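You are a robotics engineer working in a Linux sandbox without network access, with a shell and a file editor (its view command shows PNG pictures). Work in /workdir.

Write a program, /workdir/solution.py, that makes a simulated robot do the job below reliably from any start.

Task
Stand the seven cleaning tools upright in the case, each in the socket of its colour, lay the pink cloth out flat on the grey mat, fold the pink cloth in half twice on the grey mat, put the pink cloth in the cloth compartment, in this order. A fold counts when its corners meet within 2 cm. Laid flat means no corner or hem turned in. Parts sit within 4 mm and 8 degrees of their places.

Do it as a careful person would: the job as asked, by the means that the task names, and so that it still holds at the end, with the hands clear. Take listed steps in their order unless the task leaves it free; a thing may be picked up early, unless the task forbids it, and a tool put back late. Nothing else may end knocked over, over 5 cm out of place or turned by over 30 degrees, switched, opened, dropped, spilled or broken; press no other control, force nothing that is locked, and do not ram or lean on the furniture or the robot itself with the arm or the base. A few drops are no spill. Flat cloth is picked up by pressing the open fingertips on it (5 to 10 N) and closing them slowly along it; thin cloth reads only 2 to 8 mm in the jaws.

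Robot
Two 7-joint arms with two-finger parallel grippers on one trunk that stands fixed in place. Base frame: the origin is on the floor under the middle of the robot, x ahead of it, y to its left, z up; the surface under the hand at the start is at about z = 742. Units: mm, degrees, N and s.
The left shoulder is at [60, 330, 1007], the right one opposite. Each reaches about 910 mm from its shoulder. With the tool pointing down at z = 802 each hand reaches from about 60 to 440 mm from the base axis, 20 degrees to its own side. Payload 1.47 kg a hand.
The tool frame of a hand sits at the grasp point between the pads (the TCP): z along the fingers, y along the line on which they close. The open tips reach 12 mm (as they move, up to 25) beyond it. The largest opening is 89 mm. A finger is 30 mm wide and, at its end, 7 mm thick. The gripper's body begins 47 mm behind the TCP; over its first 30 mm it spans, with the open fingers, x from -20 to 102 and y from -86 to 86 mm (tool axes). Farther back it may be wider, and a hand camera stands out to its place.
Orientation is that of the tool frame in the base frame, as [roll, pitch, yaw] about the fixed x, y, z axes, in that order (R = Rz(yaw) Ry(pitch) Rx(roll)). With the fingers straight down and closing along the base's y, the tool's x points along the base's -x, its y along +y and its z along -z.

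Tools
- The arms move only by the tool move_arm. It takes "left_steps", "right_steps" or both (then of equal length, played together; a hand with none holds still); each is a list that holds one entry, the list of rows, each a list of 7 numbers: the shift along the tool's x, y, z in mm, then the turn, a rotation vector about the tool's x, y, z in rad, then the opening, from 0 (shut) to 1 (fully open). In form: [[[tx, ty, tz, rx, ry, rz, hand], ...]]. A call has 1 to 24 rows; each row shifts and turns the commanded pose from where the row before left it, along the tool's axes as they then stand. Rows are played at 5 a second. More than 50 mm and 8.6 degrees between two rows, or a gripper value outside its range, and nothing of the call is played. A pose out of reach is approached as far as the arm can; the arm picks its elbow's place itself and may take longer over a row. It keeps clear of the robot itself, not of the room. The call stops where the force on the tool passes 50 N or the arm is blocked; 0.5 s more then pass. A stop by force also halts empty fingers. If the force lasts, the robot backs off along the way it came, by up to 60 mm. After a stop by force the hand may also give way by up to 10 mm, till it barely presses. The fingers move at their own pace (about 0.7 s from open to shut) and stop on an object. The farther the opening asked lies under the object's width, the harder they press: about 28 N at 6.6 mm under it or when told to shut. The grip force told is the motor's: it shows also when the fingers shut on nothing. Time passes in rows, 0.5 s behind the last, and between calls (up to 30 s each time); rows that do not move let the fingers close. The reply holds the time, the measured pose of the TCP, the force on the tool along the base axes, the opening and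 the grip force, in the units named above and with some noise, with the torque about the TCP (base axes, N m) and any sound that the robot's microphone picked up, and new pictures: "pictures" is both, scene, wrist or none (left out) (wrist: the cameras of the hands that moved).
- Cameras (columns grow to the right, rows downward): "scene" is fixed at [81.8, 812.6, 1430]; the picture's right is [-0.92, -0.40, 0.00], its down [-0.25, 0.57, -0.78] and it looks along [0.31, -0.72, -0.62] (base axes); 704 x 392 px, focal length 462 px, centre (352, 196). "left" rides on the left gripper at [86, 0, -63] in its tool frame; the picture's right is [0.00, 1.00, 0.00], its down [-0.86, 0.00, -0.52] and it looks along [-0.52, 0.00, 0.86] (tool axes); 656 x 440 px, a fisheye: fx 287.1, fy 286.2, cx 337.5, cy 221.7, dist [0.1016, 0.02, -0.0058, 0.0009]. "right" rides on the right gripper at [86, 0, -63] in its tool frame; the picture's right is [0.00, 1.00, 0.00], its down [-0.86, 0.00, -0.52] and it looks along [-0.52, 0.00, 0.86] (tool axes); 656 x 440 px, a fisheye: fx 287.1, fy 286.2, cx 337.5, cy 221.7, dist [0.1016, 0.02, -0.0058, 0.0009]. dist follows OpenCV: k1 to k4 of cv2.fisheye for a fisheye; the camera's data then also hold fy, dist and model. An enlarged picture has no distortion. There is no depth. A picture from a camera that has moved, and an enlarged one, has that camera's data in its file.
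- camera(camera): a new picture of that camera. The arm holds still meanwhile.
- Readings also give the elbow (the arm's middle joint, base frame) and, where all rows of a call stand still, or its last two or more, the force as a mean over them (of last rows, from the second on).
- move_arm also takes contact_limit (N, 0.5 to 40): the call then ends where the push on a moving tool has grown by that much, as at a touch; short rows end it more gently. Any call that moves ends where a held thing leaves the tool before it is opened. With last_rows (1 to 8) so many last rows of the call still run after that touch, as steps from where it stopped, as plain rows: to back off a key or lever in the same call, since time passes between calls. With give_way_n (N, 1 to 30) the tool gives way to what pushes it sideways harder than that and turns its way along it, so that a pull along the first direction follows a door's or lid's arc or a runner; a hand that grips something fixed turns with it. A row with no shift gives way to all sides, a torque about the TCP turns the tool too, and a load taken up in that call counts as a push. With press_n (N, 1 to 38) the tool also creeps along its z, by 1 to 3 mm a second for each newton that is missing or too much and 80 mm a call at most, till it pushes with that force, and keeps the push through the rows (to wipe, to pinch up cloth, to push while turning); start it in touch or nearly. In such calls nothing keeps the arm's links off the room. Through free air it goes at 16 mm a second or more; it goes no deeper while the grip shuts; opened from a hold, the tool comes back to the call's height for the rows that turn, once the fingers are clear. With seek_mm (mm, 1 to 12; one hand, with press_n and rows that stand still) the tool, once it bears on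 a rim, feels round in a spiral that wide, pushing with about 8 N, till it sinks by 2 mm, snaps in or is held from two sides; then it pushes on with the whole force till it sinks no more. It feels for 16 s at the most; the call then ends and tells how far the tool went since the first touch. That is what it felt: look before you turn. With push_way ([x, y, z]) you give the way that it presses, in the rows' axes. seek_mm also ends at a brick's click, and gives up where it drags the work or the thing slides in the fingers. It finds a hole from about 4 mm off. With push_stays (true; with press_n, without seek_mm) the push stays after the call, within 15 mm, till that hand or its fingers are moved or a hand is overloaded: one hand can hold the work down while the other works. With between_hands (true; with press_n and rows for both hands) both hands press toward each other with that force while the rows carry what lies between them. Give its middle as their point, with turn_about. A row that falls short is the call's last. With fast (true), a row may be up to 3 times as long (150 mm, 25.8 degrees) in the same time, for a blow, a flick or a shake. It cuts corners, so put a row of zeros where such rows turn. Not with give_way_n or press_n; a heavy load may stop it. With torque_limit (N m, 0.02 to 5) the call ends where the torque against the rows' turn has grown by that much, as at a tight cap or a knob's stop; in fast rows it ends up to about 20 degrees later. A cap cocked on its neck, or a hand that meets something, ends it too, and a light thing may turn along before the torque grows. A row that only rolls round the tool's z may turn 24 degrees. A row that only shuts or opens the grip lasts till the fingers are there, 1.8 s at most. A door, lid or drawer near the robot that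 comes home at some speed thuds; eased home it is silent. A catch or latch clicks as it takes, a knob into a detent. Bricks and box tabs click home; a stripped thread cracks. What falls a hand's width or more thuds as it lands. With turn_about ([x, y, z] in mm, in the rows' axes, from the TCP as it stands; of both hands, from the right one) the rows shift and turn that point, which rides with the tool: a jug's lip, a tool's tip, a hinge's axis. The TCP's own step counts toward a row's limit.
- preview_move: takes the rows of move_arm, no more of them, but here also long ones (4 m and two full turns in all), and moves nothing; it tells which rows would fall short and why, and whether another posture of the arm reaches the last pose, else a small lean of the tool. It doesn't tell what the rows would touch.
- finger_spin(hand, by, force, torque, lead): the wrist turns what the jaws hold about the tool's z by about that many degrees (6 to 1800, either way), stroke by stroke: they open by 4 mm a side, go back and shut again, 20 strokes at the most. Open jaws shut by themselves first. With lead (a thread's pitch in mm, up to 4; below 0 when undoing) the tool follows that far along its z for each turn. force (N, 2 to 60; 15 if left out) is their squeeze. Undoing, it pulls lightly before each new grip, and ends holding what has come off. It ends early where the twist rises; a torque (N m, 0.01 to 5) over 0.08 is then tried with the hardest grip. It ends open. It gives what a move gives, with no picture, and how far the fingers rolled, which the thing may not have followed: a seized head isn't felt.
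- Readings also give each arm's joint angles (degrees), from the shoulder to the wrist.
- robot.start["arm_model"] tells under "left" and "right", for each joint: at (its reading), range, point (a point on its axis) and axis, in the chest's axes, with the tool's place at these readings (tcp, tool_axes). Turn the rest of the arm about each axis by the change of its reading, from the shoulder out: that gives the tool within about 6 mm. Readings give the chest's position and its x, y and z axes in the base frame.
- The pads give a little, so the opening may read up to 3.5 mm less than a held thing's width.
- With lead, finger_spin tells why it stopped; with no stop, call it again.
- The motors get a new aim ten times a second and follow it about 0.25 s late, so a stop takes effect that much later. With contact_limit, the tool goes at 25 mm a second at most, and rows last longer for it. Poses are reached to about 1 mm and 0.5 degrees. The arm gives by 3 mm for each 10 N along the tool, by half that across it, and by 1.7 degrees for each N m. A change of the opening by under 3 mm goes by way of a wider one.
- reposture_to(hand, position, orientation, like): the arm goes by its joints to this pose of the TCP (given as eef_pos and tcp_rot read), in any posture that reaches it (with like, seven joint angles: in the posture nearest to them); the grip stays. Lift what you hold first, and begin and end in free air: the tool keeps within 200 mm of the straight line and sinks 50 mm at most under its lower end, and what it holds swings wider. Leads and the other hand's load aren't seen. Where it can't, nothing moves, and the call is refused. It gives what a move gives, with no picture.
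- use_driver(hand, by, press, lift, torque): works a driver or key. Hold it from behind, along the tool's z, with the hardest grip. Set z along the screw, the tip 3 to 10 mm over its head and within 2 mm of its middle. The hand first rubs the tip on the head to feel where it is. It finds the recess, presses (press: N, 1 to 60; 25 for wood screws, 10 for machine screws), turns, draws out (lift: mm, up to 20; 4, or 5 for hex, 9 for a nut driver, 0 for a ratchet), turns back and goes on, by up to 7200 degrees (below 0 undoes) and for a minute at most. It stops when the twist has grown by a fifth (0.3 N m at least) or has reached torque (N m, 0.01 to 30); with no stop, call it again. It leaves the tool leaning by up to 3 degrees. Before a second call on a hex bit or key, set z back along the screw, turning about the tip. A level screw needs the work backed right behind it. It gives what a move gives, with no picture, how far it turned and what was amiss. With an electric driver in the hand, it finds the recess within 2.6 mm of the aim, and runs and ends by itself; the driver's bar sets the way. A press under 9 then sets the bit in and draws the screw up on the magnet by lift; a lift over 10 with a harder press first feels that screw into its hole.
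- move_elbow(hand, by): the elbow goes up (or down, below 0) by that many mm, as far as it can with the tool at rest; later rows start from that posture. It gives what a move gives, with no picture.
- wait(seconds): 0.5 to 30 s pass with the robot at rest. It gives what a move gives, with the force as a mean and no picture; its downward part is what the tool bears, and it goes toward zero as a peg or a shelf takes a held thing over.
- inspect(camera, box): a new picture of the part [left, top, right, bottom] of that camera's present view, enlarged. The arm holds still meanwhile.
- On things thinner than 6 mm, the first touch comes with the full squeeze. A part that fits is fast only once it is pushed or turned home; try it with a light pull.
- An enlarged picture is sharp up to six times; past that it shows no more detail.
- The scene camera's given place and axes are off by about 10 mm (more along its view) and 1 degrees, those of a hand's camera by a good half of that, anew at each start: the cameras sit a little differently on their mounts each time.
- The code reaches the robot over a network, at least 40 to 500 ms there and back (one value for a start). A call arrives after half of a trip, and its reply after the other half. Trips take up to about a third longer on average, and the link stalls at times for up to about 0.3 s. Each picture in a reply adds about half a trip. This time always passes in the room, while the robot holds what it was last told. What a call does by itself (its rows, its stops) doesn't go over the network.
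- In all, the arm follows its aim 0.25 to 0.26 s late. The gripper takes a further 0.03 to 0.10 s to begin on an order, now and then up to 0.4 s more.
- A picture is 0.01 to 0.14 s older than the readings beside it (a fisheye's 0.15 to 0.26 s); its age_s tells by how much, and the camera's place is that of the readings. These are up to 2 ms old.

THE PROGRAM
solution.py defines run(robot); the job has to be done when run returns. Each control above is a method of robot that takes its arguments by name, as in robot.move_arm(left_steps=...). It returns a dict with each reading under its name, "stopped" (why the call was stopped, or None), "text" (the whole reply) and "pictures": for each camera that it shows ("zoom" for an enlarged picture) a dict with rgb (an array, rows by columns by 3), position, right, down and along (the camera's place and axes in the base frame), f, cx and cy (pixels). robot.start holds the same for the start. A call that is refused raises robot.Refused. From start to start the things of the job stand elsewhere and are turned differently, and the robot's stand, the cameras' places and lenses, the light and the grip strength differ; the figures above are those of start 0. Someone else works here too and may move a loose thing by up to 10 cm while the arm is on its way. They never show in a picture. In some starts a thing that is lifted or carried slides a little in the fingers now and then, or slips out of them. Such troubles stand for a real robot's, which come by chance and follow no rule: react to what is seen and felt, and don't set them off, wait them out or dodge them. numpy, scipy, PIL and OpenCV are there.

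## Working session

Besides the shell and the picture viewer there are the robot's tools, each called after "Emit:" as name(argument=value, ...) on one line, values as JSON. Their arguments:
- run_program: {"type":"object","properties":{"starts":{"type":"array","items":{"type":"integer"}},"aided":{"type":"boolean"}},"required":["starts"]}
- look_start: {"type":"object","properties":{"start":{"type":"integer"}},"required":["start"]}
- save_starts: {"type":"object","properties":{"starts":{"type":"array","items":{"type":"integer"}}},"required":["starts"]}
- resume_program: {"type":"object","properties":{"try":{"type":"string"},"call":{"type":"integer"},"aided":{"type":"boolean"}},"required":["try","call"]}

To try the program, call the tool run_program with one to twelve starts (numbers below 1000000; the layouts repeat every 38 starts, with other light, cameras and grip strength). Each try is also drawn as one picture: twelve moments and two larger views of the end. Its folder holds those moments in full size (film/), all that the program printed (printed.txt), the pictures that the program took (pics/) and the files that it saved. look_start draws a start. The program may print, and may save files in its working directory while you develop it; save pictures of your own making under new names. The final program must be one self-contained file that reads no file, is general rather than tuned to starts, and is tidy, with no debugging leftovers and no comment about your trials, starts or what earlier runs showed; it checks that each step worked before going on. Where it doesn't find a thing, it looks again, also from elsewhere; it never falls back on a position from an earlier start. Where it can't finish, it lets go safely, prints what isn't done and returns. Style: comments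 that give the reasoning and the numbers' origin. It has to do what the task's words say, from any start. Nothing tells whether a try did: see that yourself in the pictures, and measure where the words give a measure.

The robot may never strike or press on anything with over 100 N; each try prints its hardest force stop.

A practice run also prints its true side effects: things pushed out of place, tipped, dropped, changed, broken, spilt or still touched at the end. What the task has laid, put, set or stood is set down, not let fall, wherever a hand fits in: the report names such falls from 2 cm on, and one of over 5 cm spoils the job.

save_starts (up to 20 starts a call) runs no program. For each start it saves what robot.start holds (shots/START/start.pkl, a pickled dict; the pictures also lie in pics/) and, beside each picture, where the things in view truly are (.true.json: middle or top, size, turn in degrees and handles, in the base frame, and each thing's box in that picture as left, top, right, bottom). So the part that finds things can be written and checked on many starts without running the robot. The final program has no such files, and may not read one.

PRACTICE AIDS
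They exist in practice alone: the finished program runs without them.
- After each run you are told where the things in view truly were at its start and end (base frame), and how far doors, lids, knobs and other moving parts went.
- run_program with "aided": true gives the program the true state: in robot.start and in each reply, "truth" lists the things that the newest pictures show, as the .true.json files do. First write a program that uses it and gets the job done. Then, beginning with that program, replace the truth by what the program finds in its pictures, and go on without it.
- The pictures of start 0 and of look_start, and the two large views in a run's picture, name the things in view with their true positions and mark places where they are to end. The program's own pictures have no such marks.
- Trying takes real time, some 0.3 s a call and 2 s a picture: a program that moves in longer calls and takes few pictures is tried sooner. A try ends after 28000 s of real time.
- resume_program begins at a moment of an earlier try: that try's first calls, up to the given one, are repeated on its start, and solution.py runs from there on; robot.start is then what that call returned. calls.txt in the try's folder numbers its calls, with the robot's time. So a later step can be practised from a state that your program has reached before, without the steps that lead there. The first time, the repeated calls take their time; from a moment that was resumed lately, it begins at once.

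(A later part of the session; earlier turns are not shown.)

```bash
cd /workdir; cat src/65_fold.py src/70_run.py
```

```text
# ------------------------------------------------------------------------------------------
# Folding the cloth and putting it away
# ------------------------------------------------------------------------------------------
# Laying the doubled cloth down, as (distance from the end, height, lean). It hangs 140 mm deep,
# and at the end the fingers lean over, so that the fold comes to lie instead of standing up.
FOLD_PATH = ((205, 140, 0), (185, 112, 0), (130, 72, 15), (65, 38, 35), (0, 16, 50))
# The same for the packet, which first has to clear the tools. It is stiff and juts out from the
# fingers, so these lean back to let it hang: its tip is then 72 mm behind and 149 mm under them.
PACKET_PATH = ((152, 290, -45), (152, 178, -45), (136, 133, -40), (85, 74, -30), (28, 29, -15), (0, 10, -4))
# Turning one end over onto the other, as (share of the way, height, lean toward that other end).
# The arch is lower than a half circle, so that the lying half is not pulled at.
FLIP_PATH = ((0, 0, 65), (0.07, 40, 35), (0.25, 70, 5), (0.5, 82, -20), (0.75, 70, -40), (0.93, 40, -55), (1, 18, -55))
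OVERHANG, BITE = 22.0, 19.0     # of the end beyond the table (more would droop), and of the fingers on it
OFF_HEMS = 52.0                 # the end is held a little nearer to its loose corners than to its fold
SCOOP_POSTURE = (-10, 28, -30, 130, 60, 100, -78)       # elbow up, fingers pointing in from the right
# The least and the greatest (short, long) sides after each fold. A round fold takes up 12 mm.
FOLDED_SIDES = {1: ((112, 250), (150, 295)), 2: ((112, 125), (144, 149))}
# Ways to take the packet's corner, as (opening, distance from its tip). A small bite disturbs
# the layers least; a larger one is surer to get the lowest.
GATHERS = ((66, 13), (70, 16), (76, 19), (84, 23))
FOLD_PLAY = 20.0                # how far apart the task allows the corners to be
PACKET_REACH = 92.0             # half the packet's diagonal


class Folder(Spreader):
    """Lifted at the middles of two opposite sides, the cloth hangs in two halves and is laid down
    folded once. Fingers that pinch from above take only the top layer, so for the second fold
    one end is laid over the table's edge, where a finger gets under both."""

    def __init__(self, site):
        super().__init__(site)
        self.trails = []        # for each fold made so far, the bearing from it to the free edges
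        self.gathers = []       # the ways of taking the packet that are yet to be tried
        # A plain pleat reads 2 to 5 mm. A thicker one is rolled up from one side, which would
        # leave that half some 15 mm short.
        self.thickest_pleat = 6.0

    @property
    def brink(self):
        """The y of the table's right edge."""
        return self.site.mat.middle[1] + TABLE_FROM_MAT[0, 1]

    def is_folded(self, outline, times):
        """Corners that are 20 mm apart would make a side 10 mm longer or leave as much missing.
        Halves that lie askew show best along the first fold's free hems, which lie flattest."""
        least, most = FOLDED_SIDES[times]
        if len(self.trails) == times: log('folded?', times, outline.sides, outline.missing)
        sides = np.sort(outline.sides).reshape(2, 2).T
        return (len(self.trails) >= times and np.all((least < sides) & (sides < most)) and outline.missing.max() < 11 + 2 * times
                and outline.sides[outline.side_before(self.trails[0] + 180)] < CLOTH_SIZE + 9)

    def loose_corner(self, outline):
        """The frame at the packet's four free tips, its x pointing along the diagonal."""
        corner = max(outline.quad, key=lambda point: point @ toward(self.trails).sum(axis=0))
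        return Frame(corner, bearing(outline.quad.mean(axis=0) - corner))

    def corners_meet(self, outline, ground):
        """Whether the packet's four tips are as close together as the task asks. A view shows
        only what lies across its line of sight, so it is taken from above and from two sides."""
        site, hand, corner = self.site, self.rig.left, self.loose_corner(outline)
        grid = at_height(corner.to_base(level_grid(np.array([20, 0]), 50, 0, TIP_PITCH)[..., :2]), ground + 6)
        tip, *_ = hems = at_height(corner.to_base([(0, 0), (30, 30), (30, -30)]), ground + 6)
        self.rig.rest(self.rig.right)
        for angle, side in ((0, 0), (36, 55), (36, -55)):
            slant, aside = angle * toward(corner.turn + side - hand.heading(tip))
            pose = hand.view_pose(tip, 300, slant, aside=aside)
            sights = np.linspace(hems, pose.to_base(hand.camera_at), 60).reshape(-1, 3)
            if angle and (site.clearance(sights) < 2 or site.clearance(pose.to_base(hand_points(hand, OPEN))) < 30):
                continue
            site.travel(hand, pose, OPEN)
            self.rig.settle()
            view = hand.look_closely(grid[::100, ::100])
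            tips = np.cross(corner_tips(view, grid), unit(view.position - tip))
            log('TIPS', side, length(tips[:, None] - tips).max(), tiplog(view, hand, corner, ground))
            if length(tips[:, None] - tips).max() > FOLD_PLAY:
                return False
        return True

    def flip_poses(self, start, end):
        """The right hand's ideal poses for turning the cloth over, with its tips going from start to end."""
        turn = bearing(end - start)
        return [{self.rig.right: Pose.putting(TIP, at_height(start + share * (end - start), MAT_Z + height), turn - 90, lean * toward(turn))}
                for share, height, lean in FLIP_PATH]

    def fold_once(self, outline):
        """It is laid down wholly on the mat, and then once more with its end over the brink."""
        mat, plans = self.site.mat, []
        k = outline.side_before(90)
        holds = list(self.pair_holds((outline.mid_side(k), outline.mid_side(k + 2)), ANY_TILT))
        for (cost, hold), x in itertools.product(sorted(holds, key=lambda option: option[0])[:6], mat.middle[0] + np.arange(-100, 101, 20)):
            turn = 180 * round(hold.frame.turn / 180)
            goal = Frame(np.array([x, self.brink - OVERHANG + HALF]) - 48 * toward(turn), turn)
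            start = np.array([x, self.brink]) + (HALF / 2 - OFF_HEMS) * toward(turn)
            with suppress(Setback):
                ideals = hold.ideal(goal, *FOLD_PATH[-1]), *self.flip_poses(start, start + (0, CLOTH_SIZE - 2 * BITE))[::3]
                plans.append((cost + sum(map(shortfall, ideals)) / 15 + abs(x - mat.middle[0]) / 200, hold, goal))
        try:
            hold, goal = self.choose(plans, FOLD_PATH, "fold the cloth")
        except NoRoom:      # there is more of it nearer to the robot and further from the case
            return self.pull(outline, 90 * np.argmax(mat.to_local(outline.middle)))
        log('fold', goal.middle - mat.middle, goal.turn, hold.leaning, [int(length(p.lean)) for p in hold.poses.values()], shortfall(hold.ideal(goal, *FOLD_PATH[-1])))
        self.pinch(self.hover(hold, outline, FOLD_GAP))
        if max(hand.gap for hand in hold.poses) > self.thickest_pleat:
            self.thickest_pleat += 2        # a crease may make it come out the same way each time
            self.rig.move(together(hold.poses, 8, stride=10))
            return self.leave_sheet(hold, goal)
        for place, over in ((Frame(goal.middle + (0, OVERHANG + 28), goal.turn), 0), (goal, 80)):
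            self.hoist(hold, place, *FOLD_PATH[0][:2], over=over)
            self.lay(hold, place, FOLD_PATH)
            self.rig.settle()
            hold = hold.moved(place)
        self.release(hold.poses)
        self.trails, self.known_corners = [goal.turn], goal.to_base([(HALF - 25, -HALF), (HALF - 25, HALF)])

    def scoop(self, pose):
        """Takes the lower finger down outside the overhanging end, in under it and up to this
        pose. Then the upper finger closes on it."""
        hand, inward = self.rig.right, at_height(unit(pose.lean), 0)

        def station(back, height, gap):
            lower = np.array([0, -np.sign(pose.axes[2, 1]) * gap / 2, finger_reach(gap)])
            return Pose.putting(lower, pose.to_base(TIP) - back * inward + height * UP, pose.yaw, pose.lean)

        ready = station(BITE + 15, 60, 62)
        self.site.travel(hand, ready, 62)
        if hand.wound_up:
            self.rig.move(hand.to(ready + 70 * UP))
            self.rig.untwist(hand, ready + 60 * UP, SCOOP_POSTURE)
            self.rig.move(hand.to(ready, stride=25))
        self.rig.move(*(hand.to(station(*place, 62), stride=12) for place in ((BITE + 15, -30), (5, -30), (2, -8), (0, 0))),
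                      hand.to(station(0, 0, 0), 0, rows=6), hand.to(rows=2))
        self.check_hold([hand])

    def fold_again(self, outline):
        rig, k = self.rig, outline.side_before(90)
        ends = np.roll(outline.quad, -k, axis=0).reshape(2, 2, 2)
        corners = np.array([max(end, key=lambda point: point @ toward(self.trails[0])) for end in ends])
        end = corners[1] + OFF_HEMS * unit(ends[1].mean(axis=0) - corners[1])
        along = unit(ends[1].mean(axis=0) - ends[0].mean(axis=0))
        span = (end[1] - self.brink + OVERHANG - BITE) / along[1]
        log('flip', end, along, span)
        ideals = self.flip_poses(end - span * along, end - (CLOTH_SIZE + 6 - span) * along)
        self.scoop(ideals[0][rig.right])
        rig.move(*(together(within_reach(ideal), stride=12) for ideal in ideals[1:]))
        self.check_hold([rig.right])
        self.release([rig.right])
        self.trails[1:], self.known_corners, self.gathers = [bearing(along)], corners[1:], list(GATHERS)

    def pat(self, hold, frame, ground=MAT_Z):
        """Where the cloth was held its upper layers stay arched, till they are pressed down."""
        poses = hold.at(frame, 20, ground - MAT_Z)
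        self.rig.move(together(poses, 50, gap=0, rows=4))
        self.press(poses, DRAW)
        self.rig.move(together(poses, 40, stride=10))

    def plan_stow(self, frame, gap, bite):
        """The hold on the packet's corner, and its goal on a diagonal of the compartment."""
        case, turn, plans = self.site.case, frame.turn, []
        # Tilted fingertips would leave room for the lowest layer to pass beneath them.
        options = [(-tilt / 3, Pose.putting(TIP, at_height(frame.middle, MAT_Z + corner_drop(tilt)), yaw, tilt * toward(turn)))
                   for tilt in (0, -10, -20, -30) for yaw in (turn, turn + 180)]
        pinches = [(cost - hand.side / 2, poses) for hand in self.rig.hands for cost, poses in self.pinches({hand: options}, gap)]
        for (cost, poses), diagonal in itertools.product(pinches, (45, -45, 135, -135)):
            hold, trail = Hold(frame, poses), case.turn + diagonal
            goal = Frame(case.to_base(COMPARTMENT_AT) - (PACKET_REACH - bite) * toward(trail), trail)
            with suppress(Setback):
                strain = sum(shortfall(hold.ideal(goal, *station)) for station in PACKET_PATH)
                plans.append((cost + abs(diagonal) / 180 + strain / 40, hold, goal))
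        return self.choose(plans, PACKET_PATH, "put the cloth away")

    def corner_patch(self, outline, turn):
        """Places at which the scene camera shows the packet's corner, if it sees all of it."""
        seen = Outline.seen(self.rig.look_from_afar(outline.grown(80)), outline.middle, 150)
        if seen is None or seen.share < 0.9 * outline.share:
            return None
        tip = Frame(min(seen.points, key=lambda point: point @ toward(turn)), turn)
        return at_height(tip.to_base(level_grid(np.array([26, 0]), 10, 0, 2)[..., :2]), MAT_Z)

    def stow(self, outline):
        """The fingers stand on the mat either side of the packet's loose corner, so they gather
        up all four layers just where these have to stay together. Hanging from there, it is laid
        down along a diagonal of the compartment."""
        rig = self.rig
        gap, bite = self.gathers.pop(0) if self.gathers else GATHERS[-1]
        corner = self.loose_corner(outline)
        frame = Frame(corner.to_base((bite, 0)), corner.turn)
        rig.rest(rig.right)
        patch = self.corner_patch(outline, frame.turn)
        self.site.check_case(rig.left)
        if patch is None:       # the arm may have been in the way
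            patch = self.corner_patch(outline, frame.turn)
        hold, goal = self.plan_stow(frame, gap, bite)
        log('stow', [h.side for h in hold.poses], self.site.case.middle, hold.frame.turn, goal.turn, goal.turn - self.site.case.turn, hold.leaning, [length(p.lean) for p in hold.poses.values()], [shortfall(hold.ideal(goal, *station)) for station in PACKET_PATH])
        self.hover(hold, outline, gap)
        if (gap, bite) == GATHERS[0]:       # once it is gathered, a pat would topple its tips
            self.pat(hold, frame)
        rig.move(together(hold.poses, HOVER, gap=gap, rows=4))
        self.pinch(hold.at(frame, height=finger_reach(gap) - TIP[2]))
        lift = [together(hold.at(frame, 0.6 * back, *rest), stride=20) for back, *rest in PACKET_PATH[::-1]]
        # With only the corner peeled back, a layer that was missed shows, and no harm is done yet.
        rig.move(lift[2])
        rig.settle()
        if patch is not None and self.gathers:
            view = rig.look_from_afar(patch)
            log('left?', np.mean(view.sample(pinkness(view), patch) > 0))
            if np.mean(view.sample(pinkness(view), patch) > 0) > 0.15:
                rig.move(lift[1], lift[0])
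                self.release(hold.poses)
                raise Setback("a corner of the cloth stayed on the mat")
        rig.move(*lift[3:])
        self.trails = [trail + goal.turn - frame.turn for trail in self.trails]
        self.lay(hold, goal, PACKET_PATH)
        self.release(hold.poses)
        self.pat(hold, goal, CASE_FLOOR)

    def tuck_in(self):
        """Tells whether the packet is in its compartment, after pushing in what rests on the wall."""
        rig, case, hand = self.rig, self.site.case, self.rig.left
        compartment = Frame(case.to_base(COMPARTMENT_AT), case.turn)
        for _ in range(4):
            rig.rest(rig.right)
            rig.move(hand.to(hand.view_pose(at_height(compartment.middle, CASE_FLOOR), 330, above=18), OPEN))
            rig.settle()
            outline = Outline.seen(hand.look_closely(level_grid(compartment.middle, 130, CASE_TOP, 130)), compartment.middle, 160, CASE_TOP)
            if outline is None:
                return False
            local = compartment.to_local(outline.points)
            index, axis = peak(np.abs(local))
            excess = abs(local[index, axis]) - COMPARTMENT_SIZE / 2
            log('stowed?', outline.sides, outline.missing, excess)
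            if not 2 < excess < 40:
                break
            frame = Frame(outline.points[index], case.turn + 90 * axis + 180 * (local[index, axis] > 0))
            path = (-20, 40), (-20, 0), (excess + 12, 0)
            with suppress(NoRoom):
                hold = self.fingertips(frame, CASE_TOP + 2.5, path)
                for pusher, pose in hold.at(frame, *path[0]).items():
                    rig.rest(rig.other(pusher))
                    self.site.travel(pusher, pose, 0)
                self.stroke(hold, path)
        # A layer that has come open on the way sticks out and spoils the square.
        return excess < 10 and outline.sides.max() < 150 and outline.missing.max() < 18 and self.corners_meet(outline, CASE_FLOOR)

    def step(self):
        """Looks at the cloth and does what comes next. Tells whether the job was finished already.
        A fold that has come out badly is spread out again."""
        if any(map(self.holding, self.rig.hands)):
            self.let_go()
        try:
            outline = self.look()
            # A corner that has been gathered before stands up, but was found good by then.
            if self.is_folded(outline, 2) and (len(self.gathers) < len(GATHERS) or self.corners_meet(outline, MAT_Z)):
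                self.stow(outline)
            elif self.is_folded(outline, 1):
                self.fold_again(outline)
            elif not self.is_flat(outline):
                self.trails = []
                self.spread(outline)
            elif not self.smooth_corners(outline):
                self.fold_once(outline)
        except Astray:
            if len(self.trails) == 2 and self.tuck_in():
                return True
            self.trails = []
            self.fetch()
        return False


# ------------------------------------------------------------------------------------------
# The job
# ------------------------------------------------------------------------------------------
PATIENCE = 3000.0       # s; without a setback the job takes a quarter of that


def run(robot):
    troubles = Setback, robot.Refused

    def make_safe(let_go):
        for _ in range(3):
            try:
                return let_go()
            except troubles as trouble:
                print(f"While letting go: {trouble}")

    def persist(step, let_go, tries, until=np.inf):
        """Repeats a step, each time from a new look, till it tells that its work is done."""
        for _ in range(tries):
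            try:
                if step():
                    return True
            except troubles as trouble:
                print(f"Setback: {trouble}")
                make_safe(let_go)
            if site.rig.reply["time_s"] > until:
                break
        return False

    site = Site(Rig(robot))
    packer, folder = Packer(site), Folder(site)
    packed = persist(site.survey, packer.let_go, 3) and persist(packer.step, packer.let_go, 14)
    stowed = packed and persist(folder.step, folder.let_go, 60, robot.start["time_s"] + PATIENCE)
    # The cloth has been carried past the tools, so they get a last look.
    packed = persist(packer.step, packer.let_go, 4) if stowed else packed
    make_safe(packer.let_go)

    undone = [f"stand the {kind.name} in its socket" for kind in KINDS if not (packed or site.packed(kind))]
    if not stowed:
        undone += ["lay the cloth out flat and fold it", "fold it a second time", "put it in its compartment"][len(folder.trails):]
    print("Not done: " + "; ".join(undone) if undone else "The kit is packed.")
```

```bash
cd /workdir; cat src/60_cloth.py
```

```text
# ------------------------------------------------------------------------------------------
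# Spreading the cloth
# ------------------------------------------------------------------------------------------
# Standing on their corners, the fingers take the cloth along; standing flat, they often slide.
INWARD_TILT = (12, 20, 28)
ANY_TILT = (*INWARD_TILT, 0, -12, 38, -22, -32)
# Ways of laying hanging cloth down, as (distance from the end, height, lean). The hands go
# further than the cloth is long, so that its end is dragged a little and can't tuck under.
STRIP_PATH = ((420, 370, 0), (310, 325, 0), (170, 225, 0), (0, 150, 0))
TRIANGLE_PATH = ((300, 230, 0), (215, 180, 0), (100, 110, 0), (25, 45, 15), (0, 15, 25))
SHEET_PATH = ((290, 235, 0), (215, 190, 0), (100, 115, 0), (25, 50, -10), (-8, 28, -20), (0, 10, -15))

# Strokes over a corner that is turned in, as (distance inward, height) from 32 mm within its crease.
# The outward one turns back a tip that lies on top; the inward one rolls the crease off one beneath.
OUTWARD = ((0, 14), (0, 5), (0, 1.5), (-42, 1.5))
INWARD = ((0, 14), (-38, 14), (-38, 10), (-28, 7), (-19, 0))


def rectangle(near, far, half):
    return np.array([(near, -half), (far, -half), (far, half), (near, half)], float)


# Where the cloth ends up, from the line between the hands.
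TRIANGLE = np.array([(0, -150), (0, 150), (200, 0)])
SHEET = rectangle(-20, CLOTH_SIZE - 60, HALF)
SHEET_TURNS = np.arange(-10, 11, 5)     # more would not fit on the mat


class Spreader(Handler):
    """Gets the cloth from any heap to lying flat on the mat.

    One hand takes it beside a free corner and draws it out into a strip, whose far end is the
    opposite corner. Laid down by these two, it forms a triangle with a third corner at the apex.
    Held beside two neighbouring corners, it hangs open and is laid out."""

    def __init__(self, site):
        super().__init__(site)
        self.known_corners = []     # where the last step has left corners of the cloth
        self.pulls = []             # the ends of the laid sheet that are yet to be pulled
        self.strokes = []           # and the strokes that its corners may yet get
        self.relaid = False         # whether the last step was to lay it out by two corners

    def overview(self, hand):
        """A view from over the mat, and the cloth's rough outline in it."""
        rig, mat = self.rig, self.site.mat
        if not self.holding(rig.other(hand)):
            rig.rest(rig.other(hand))
        with suppress(FellShort):
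            rig.move(hand.to(hand.view_pose(at_height(mat.middle, MAT_Z), 420, above=18), OPEN))
        rig.settle()
        return Outline.seen(hand.look(), mat.middle, 450)

    def look(self, hand=None, heights=False):
        """The outline of the cloth on the mat; its heights take three more views."""
        rig, hand = self.rig, hand or self.rig.right
        outline = self.overview(hand)
        if outline is None or np.any(np.abs(self.site.mat.to_local(outline.middle)) > MAT_SIZE / 2):
            raise Astray("the cloth is not on the mat")
        view = hand.look_closely(outline.grown(12))
        outline = Outline.seen(view, outline.middle, 240) or outline
        if heights:
            others = []
            for slant, aside in ((28, 0), (-12, 26), (-12, -26)):
                rig.move(hand.to(hand.view_pose(at_height(outline.middle, MAT_Z), 380, slant, above=18, aside=aside)))
                rig.settle()
                others.append(hand.look_closely(outline.grown(20)))
            outline.measure_heights(view, others)
        return outline

    def likelihood(self, corner):
        return corner.promise + any(length(corner.at - known) < 45 for known in self.known_corners) / 2

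    def pair_holds(self, edges, tilts, sides=(1, -1)):
        """(cost, hold) for the ways in which the two hands can pinch pleats into two edges.
        The cloth is to trail to the left (side 1) or the right (-1) of the line between them."""
        middle, line = (edges[0].middle + edges[1].middle) / 2, bearing(edges[1].middle - edges[0].middle)
        ahead = np.mean([hand.heading(middle) for hand in self.rig.hands])
        hands = self.rig.hands[::-1] if wrap(line - ahead) > 0 else self.rig.hands
        for cost, poses in self.pinches({hand: pleat_poses(edge, tilts) for hand, edge in zip(hands, edges)}):
            for side in sides:
                yield cost, Hold(Frame(middle, line + 90 * side), poses)

    def plans(self, holds, turns, shape, path, sequel=lambda goal: 0, shift=(0, 0)):
        """(cost, hold, goal) for laying each hold down with each turn that leaves the arms
        uncrossed. sequel gives what the next step will cost from there."""
        places = {}
        for (cost, hold), turn in itertools.product(holds, turns):
            tips = {hand: hold.frame.to_local(pose.to_base(TIP)) for hand, pose in hold.poses.items()}
            if tips[self.rig.left][1] * np.cos(np.radians(turn)) <= 0:
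                continue
            if turn not in places:
                stations = {hand: [tip, tip + (0.85 * path[0][0], 0)] for hand, tip in tips.items()}
                strain, goal = self.place(turn, shape, stations, shift)
                places[turn] = strain + sequel(goal), goal.middle
            strain, middle = places[turn]
            yield cost + strain, hold, Frame(middle, wrap(turn, hold.frame.turn))

    def first_hold(self, outline):
        """The best one-handed hold beside a free corner, and whether that corner lies back along
        the outline (way 1) or ahead (-1). Failing that, a hold away from any corner."""
        edges, options = [], []
        # The other hand will have to reach all over the mat, and does so easily up to 740 mm.
        # Where way and hand are of the same sign, it will even have to work at the far side.
        strains = {hand: max(length(self.site.mat.middle - self.rig.other(hand).shoulder[:2]) - 740, 0) / 50
                   for hand in self.rig.hands}
        costs = {(hand, way): strain + hand.side / 10 + (way == hand.side) * (0.2 + sum(strains.values()))
                 for hand, strain in strains.items() for way in (1, -1)}
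        for corner, way in itertools.product(outline.corners[:5], (1, -1)):
            edge, doubt = outline.edge(corner.along + way * OFF_CORNER)
            short = max(OFF_CORNER - corner.runs[int(way < 0)], 0)
            edges.append((doubt - 2 * self.likelihood(corner) + short / 30, edge, way))
        for along in np.arange(0, len(outline.points) * OUTLINE_PITCH, 30):
            edges.append((*outline.edge(along)[::-1], 1))
        for doubt, edge, way in sorted(edges, key=lambda entry: entry[0]):
            if len(options) < 12 and outline.off_corners(edge):
                options += [(doubt + cost / 20 + costs[hand, way], Hold(edge, poses), way)
                            for hand in self.rig.hands for cost, poses in self.pinches({hand: pleat_poses(edge, ANY_TILT)})]
        if not options:
            raise Astray("no edge of the cloth can be reached")
        return min(options, key=lambda option: option[0])[1:]

    def draw_out(self, hold, twist, extent):
        """Lifts the cloth by one hand and drags its lower end, which is expected to trail that
        far behind, into the other one's reach."""
        (hand,), hold, plans = hold.poses, hold.moved(hold.present), []
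        shape = [(80, 0), *rectangle(extent - 80, extent + 20, 90), (extent + 90, 0)]
        stations = {hand: [(0, 0), (360, 0)], self.rig.other(hand): [(extent - 80, -50), (extent - 80, 50)]}
        for turn in range(50, 151, 10):
            cost, goal = self.place(-hand.side * turn, shape, stations)
            plans += [(cost + abs(turn - 100) / 100 + abs(off) / 30,
                       Hold(Frame(hold.frame.middle, hold.frame.turn + twist + off), hold.poses), goal)
                      for off in range(-60, 61, 20)]
        hold, goal = self.choose(plans, STRIP_PATH, "draw the cloth out")
        self.hoist(hold, goal, *STRIP_PATH[0][:2], over=80)
        self.lay(hold, goal, STRIP_PATH)
        return goal

    def far_edges(self, hand, strip):
        """Looks at the free end of a strip for (edge, way) beside the corner there. That may be
        curled or half hidden, so the strip's furthest point counts as a corner too."""
        end = strip.to_base((220, 0))
        with suppress(FellShort):
            self.rig.move(hand.to(hand.view_pose(at_height(end, MAT_Z), 300, 10), OPEN))
        self.rig.settle()
        outline = Outline.seen(hand.look_closely(at_height(strip.to_base(rectangle(60, 340, 130)), MAT_Z)), end, 200)
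        if outline is None:
            raise Slipped("the cloth is not where it was laid")
        distances = length(outline.points - strip.middle) * (strip.to_local(outline.points)[:, 0] > 60)
        if distances.max() < 140:
            raise Setback("the cloth hangs bunched up")
        ends = [corner.along for corner in outline.corners
                if corner.promise > 0.2 and length(corner.at - strip.middle) > distances.max() - 15]
        edges = [(*outline.edge(along + way * OFF_CORNER), way) for along in (*ends, np.argmax(distances) * OUTLINE_PITCH) for way in (1, -1)]
        log('far', distances.max(), [(round(c.promise, 2), strip.to_local(c.at), c.runs) for c in outline.corners if c.along in ends], [round(e[1], 2) for e in edges])
        return outline, [(edge, way) for edge, _, way in sorted(edges, key=lambda option: option[1]) if outline.off_corners(edge)]

    def apex_edges(self, hand, way):
        """Looks for the free corner at the end of the hem that begins by the other hand, and for
        the place beside it on its other hem, which lies that way along the outline. Where the
        triangle's second layer is in the way there, the first hem has to do."""
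        outline, edges = self.look(hand), []
        for corner, hem in itertools.product(outline.broad_corners, (way, -way)):
            offset = self.rig.other(hand).tip[:2] - corner.at
            edge, doubt = outline.edge(corner.along + hem * OFF_CORNER)
            if 150 < length(offset) < CLOTH_SIZE and corner.sides[int(way > 0)] @ unit(offset) > 0.75 and doubt < 0.7:
                log('apex', hem * way, corner.blunt, length(offset), corner.runs, doubt)
                edges.append((doubt - corner.runs[int(way < 0)] / 200 + 2 * (hem != way), edge))
        return outline, [edge for _, edge in sorted(edges, key=lambda option: option[0])]

    def pinches_beside(self, first, edge):
        """The poses, best first, in which the other hand can pinch an edge while this one holds on."""
        options = self.pinches({first: [(0, first.pose)], self.rig.other(first): pleat_poses(edge, ANY_TILT)})
        return [poses for _, poses in sorted(options, key=lambda option: option[0])]

    def take_over(self, first, outline, edges):
        """The other hand takes the cloth from this one. Returns its hold and way, or None."""
        for edge, way in edges:
            for poses in self.pinches_beside(first, edge):
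                poses = self.hover(Hold(edge, poses), outline)
                self.pinch(poses)
                self.release([first])
                return Hold(edge, poses), way
        return None

    def join(self, anchor, outline, edges, side, width, turns, shape, path, **wishes):
        """The free hand joins the anchoring one on one of these edges, and they lay the cloth
        down, trailing to the left (side 1) or right (-1) of the line from the anchor to the
        other hand. Returns hold and goal, or None if there is no way to."""
        first, = anchor.poses
        second = self.rig.other(first)
        for edge in edges:
            line = bearing(edge.middle - first.tip[:2])
            frame = Frame((edge.middle + first.tip[:2]) / 2, line + 90 * side)
            for poses in self.pinches_beside(first, edge):
                # Each hand will turn its pleat to run toward the other.
                twists = {first: line - anchor.present.turn, second: line + 180 - edge.turn}
                slack = Hold(frame, {hand: Pose.putting(TIP, at_height(pose.to_base(TIP), MAT_Z), pose.yaw + wrap(twists[hand]),
                                                        INWARD_TILT[0] * toward(line + 180 * (hand is second)))
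                                     for hand, pose in poses.items()})
                plans = self.plans([(0, slack.widened((width - slack.width) / 2))],
                                   turns + 90 * (side - first.side), shape, path, **wishes)
                try:
                    hold, goal = self.choose(plans, path, "lay the cloth down")
                except NoRoom:
                    continue
                # Till they stretch the cloth, the hands are no further apart than now.
                span = length(first.tip - poses[second].to_base(TIP) - 30 * UP)
                if arm_clearance(hold.widened((span - hold.width) / 2 - 6).poses, 0) > 5:
                    self.pinch(self.hover(Hold(frame, poses), outline))
                    return self.lay_taut(hold, goal, path), goal
        return None

    def lay_taut(self, hold, goal, path):
        back, height = path[1][0], path[0][1]
        slack = hold.widened((length(self.rig.left.tip - self.rig.right.tip) - hold.width) / 2 - 6)
        self.hoist(slack, goal, back, height, over=HALF / 2)
        hold = self.stretch(hold, goal, back, height)
        self.lay(hold, goal, path)
        return hold

    def leave_sheet(self, hold, goal, side=1):
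        """The sheet is least tidy where it was held, most so on the left (side 1) or the right of
        the way it trails. So it is first pulled away from there."""
        self.release(hold.poses)
        turn = 90 * round(goal.turn / 90)
        self.pulls, self.strokes = [turn - 90 * side * k for k in range(2, 8)], [OUTWARD, INWARD, OUTWARD]
        self.known_corners = []

    def open_strip(self, anchor, way, outline, edges):
        """From the strip by way of the triangle to the sheet. Tells whether it got there."""
        first, = anchor.poses
        second = self.rig.other(first)

        def apex_cost(goal):
            """Will the second arm get past the first one to the apex?"""
            tips = {first: (0, 150 * way), second: (160, -20 * way)}
            poses = {hand: Pose.putting(TIP, at_height(goal.to_base(tip), MAT_Z + HOVER * (hand is second)),
                                        hand.heading(goal.middle)) for hand, tip in tips.items()}
            return (max(40 - arm_clearance(poses, 0), 0) / 10
                    + max(length((poses[second].tcp - second.shoulder)[:2]) - 660, 0) / 15)

        if not self.join(anchor, outline, edges, way, 300, way * np.arange(-40, 21, 10), TRIANGLE, TRIANGLE_PATH, sequel=apex_cost):
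            raise NoRoom("the second hand found no place on the cloth")
        self.release([second])
        laid = self.join(anchor, *self.apex_edges(second, -way), -way, 245, SHEET_TURNS, SHEET, SHEET_PATH, shift=(100, 40 * way))
        if laid:
            self.leave_sheet(*laid, -way)
        return bool(laid)

    def open_up(self, outline):
        """A hold beside a first corner is the hardest to come by, so it is kept for several tries."""
        anchor, way = self.first_hold(outline)
        self.pinch(self.hover(anchor, outline))
        self.known_corners, twist, extent = [], 0, CLOTH_SIZE + 5
        for _ in range(5):
            first, = anchor.poses
            strip = self.draw_out(anchor, twist, extent)
            outline, edges = self.far_edges(self.rig.other(first), strip)
            end = strip.to_local(outline.points)[:, 0].max()
            try:
                # Hanging freely it trails some 260 mm. If not, its far end makes a better hold.
                taken = end < 212 and self.take_over(first, outline, edges)
                if taken:
                    (anchor, way), twist, extent = taken, 0, CLOTH_SIZE + 5
                elif self.open_strip(anchor, way, outline, [edge for edge, _ in edges]):
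                    return
            except NoRoom:      # another side of the strip is turned up, and its end brought nearer
                twist, extent = (twist + 120) % 180 - 60, max(min(extent - 30, end), 160)
            except Slipped:
                self.check_hold([first])
            log('again', [hand.name for hand in anchor.poses], way, twist, extent)
            self.withdraw(self.rig.other(*anchor.poses))
        raise Setback("the cloth did not come open")

    def lay_by_end(self, outline):
        """Lays the cloth out anew from two free corners with a whole hem between them, held
        beside them on their other hems. Tells whether there were such corners."""
        options = []
        for first, second in outline.hems():
            edges, doubts = zip(outline.edge(first.along - OFF_CORNER), outline.edge(second.along + OFF_CORNER))
            likelihood = self.likelihood(first) + self.likelihood(second)
            log('end', first.at, second.at, doubts, likelihood)
            # On a cloth that is nearly open, even a curled corner is surely one of its own.
            if max(doubts) < 1 + outline.share and likelihood > 1 - outline.share:
                plans = self.plans(self.pair_holds(edges, ANY_TILT, (1,)), np.r_[SHEET_TURNS, SHEET_TURNS + 180],
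                                   SHEET, SHEET_PATH, shift=(100, 0))
                with suppress(NoRoom):
                    options.append((sum(doubts) - likelihood, *self.choose(plans, SHEET_PATH, "lay the cloth out")))
        if options:
            _, hold, goal = min(options, key=lambda option: option[0])
            self.pinch(self.hover(hold, outline))
            self.leave_sheet(self.lay_taut(hold, goal, SHEET_PATH), goal)
        return bool(options)

    def on_mat(self, points, margin=0.0):
        return np.all(np.abs(self.site.mat.to_local(points)) < MAT_SIZE / 2 - margin)

    def pull(self, outline, turn):
        """Slides the sheet so that it trails with that bearing, by the leading corners or else
        by the middle between them. The mat holds the rest back, which takes out ridges and
        unrolls a hem that is tucked under."""
        k = outline.side_before(turn)
        frame = Frame(outline.mid_side(k).middle, turn)
        inward, along = frame.to_local(outline.points).T
        # A short side may have a corner tucked under, where pressing would leave a crease.
        lacking = CLOTH_SIZE - outline.sides[k]
        aside = max(outline.sides[k] / 2 - 25 - max(1.5 * lacking, 0), 80)

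        def touches(hand, station):
            point = at_height(frame.to_base((inward[np.abs(along - station) < 15].min() + 24, station)), MAT_Z)
            for outward, yaw in itertools.product((0, 15, -15, 28, -28, 42), (turn, turn + 180)):
                lean = 10 * toward(turn) + outward * toward(hand.heading(point))
                yield abs(outward) / 40, Pose.putting(TIP, point + corner_drop(length(lean)) * UP, yaw, lean)

        (left, right), gaps = self.rig.hands, {1: 70, 2: 0}
        room = MAT_SIZE / 2 @ np.abs(toward(turn)) - frame.to_local(self.site.mat.middle)[0] + inward.min() - 20
        longest = np.clip(room, 60 if outline.share < 0.95 else 10, 110)
        plans = [(cost - 3 * len(poses) - way / 20, Hold(frame, poses), Frame(frame.to_base((-way, 0)), turn))
                 for stations in ({left: aside, right: -aside}, {left: -aside, right: aside}, {left: 0}, {right: 0})
                 for cost, poses in self.pinches({hand: touches(hand, at) for hand, at in stations.items()}, gaps[len(stations)])
                 for way in np.arange(longest, 9, -15)]
        hold, goal = self.choose(plans, ((0, 0, 0),), "pull the cloth smooth")
        log('pull', turn, length(goal.middle - frame.middle), aside, [h.side * int(length(p.lean)) for h, p in hold.poses.items()])
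        self.press(self.hover(hold, outline, gaps[len(hold.poses)]), DRAW)
        self.draw(hold.poses, frame, length(goal.middle - frame.middle), np.clip(lacking / 2 + 5, 3, 10))

    def fingertips(self, frame, z, path):
        """The hold of one closed hand at a frame and height, its flat side along the frame's x."""
        options = [(abs(lean) / 10, Pose.putting(TIP, at_height(frame.middle, z), frame.turn + side, lean * toward(frame.turn)))
                   for lean in (0, -12, 12, -24, 24, -36, 36) for side in (90, -90)]
        plans = [(cost + length(frame.middle - hand.shoulder[:2]) / 300, Hold(frame, poses), frame)
                 for hand in self.rig.hands for cost, poses in self.pinches({hand: options}, 0)]
        return self.choose(plans, path, "stroke the cloth")[0]

    def stroke(self, hold, path):
        for station in path:
            self.rig.move(together(hold.at(hold.frame, *station), stride=5))
        self.rig.move(together(hold.at(hold.frame, path[-1][0], 90), stride=20))

    def smooth_corners(self, outline):
        """Gives each corner that is turned in the next kind of stroke. Tells whether it did."""
        ears = [corner for corner in outline.broad_corners if corner.blunt > 6 and self.strokes]
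        path = self.strokes.pop(0) if ears else None
        for corner in ears:
            log('ear', corner.blunt, corner.at, len(self.strokes))
            turn = bearing(corner.sides.sum(axis=0))
            with suppress(NoRoom):
                hold = self.fingertips(Frame(corner.at + 32 * toward(turn), turn), MAT_Z + 2, path)
                # The heights have to be finer than the arm knows them, so they count from a touch.
                self.press(self.hover(hold, outline, 0), TOUCH)
                self.stroke(Hold(hold.frame, {hand: hand.pose for hand in hold.poses}), path)
        return bool(ears)

    def is_flat(self, outline):
        """A hem turned in takes 20 mm off two sides, and more than a corner's tip leaves 15
        missing. While many pulls are still to come, even low ridges are not put up with."""
        log('flat?', outline.share, outline.sides, outline.missing)
        leeway = 1 - len(self.pulls) / 12
        return (outline.share > 0.95 and np.all(np.abs(outline.sides - CLOTH_SIZE) < 15 * leeway)
                and outline.missing.max() < 9 + 4 * leeway and self.on_mat(outline.points))

    def spread(self, outline):
        """Takes the cloth one step nearer to lying flat."""
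        # Pulls don't undo a hem that is turned over on top, so they go on only while they gain.
        if self.pulls and outline.share > np.interp(len(self.pulls), (3, 6), (0.9, 0.6)):
            return self.pull(outline, self.pulls.pop(0))
        if outline.share > 0.95 and self.smooth_corners(outline):
            return
        self.pulls, outline = [], self.look(heights=True)
        # If laying it out by two corners has left it doubled, they were not its own.
        self.relaid = (outline.share > 0.7 or not self.relaid) and self.lay_by_end(outline)
        if not self.relaid:
            self.open_up(outline)

    def fetch(self):
        """Brings the cloth from wherever it lies to the middle of the mat."""
        site, rig = self.site, self.rig
        rig.rest(rig.right)
        outline = site.search(rig.left, lambda view: Outline.seen(view, site.mat.to_base(TABLE_FROM_MAT.mean(axis=0)), 480), "cloth")
        middle = outline.points.mean(axis=0)
        places = (middle + np.array([0.0, 0.4, 0.8])[:, None, None] * (outline.points[::150] - middle)).reshape(-1, 2)
        for place, hand in itertools.product(places[site.on_table(places, 30)], rig.hands):
            heading, point = hand.heading(place), at_height(place, site.ground(place))
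            options = [(0, Pose.putting(finger_reach(PINCH_GAP) * UP, point + corner_drop(tilt) * UP, heading, tilt * toward(heading)))
                       for tilt in (*INWARD_TILT, -12, 40)]
            for _, poses in self.pinches({hand: options}):
                hold = Hold(Frame(place, heading), poses)
                self.pinch(self.hover(hold, outline))
                return self.let_go()
        raise Setback("the cloth is out of reach")

    def withdraw(self, hand):
        self.rig.move(hand.to(gap=max(hand.asked_gap, 20)))
        self.rig.rest(hand)

    def let_go(self):
        """Lays what the hands hold on the mat and takes them clear. It is lowered on a slope,
        since it would coil up into a tight heap if it came straight down."""
        rig, mat = self.rig, self.site.mat
        hands = [hand for hand in rig.hands if self.holding(hand)]
        for hand in rig.hands:
            if hand not in hands:
                self.withdraw(hand)
        if hands:
            middle = np.mean([hand.tip for hand in hands], axis=0)
            way, height = (np.array([115, -115 * hands[0].side]), 360) if len(hands) == 1 else (np.array([100, 0]), 240)
            stations = at_height(middle, MAT_Z + height), at_height(mat.middle + way, MAT_Z + height), at_height(mat.middle - way, MAT_Z + 22)
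            for poses in [{hand: hand.near_pose(hand.tip - middle + station) for hand in hands} for station in stations]:
                with suppress(FellShort):       # the next station is nearer
                    rig.move(together(poses, stride=20))
            self.release(hands)
        for hand in hands:
            rig.rest(hand)
```

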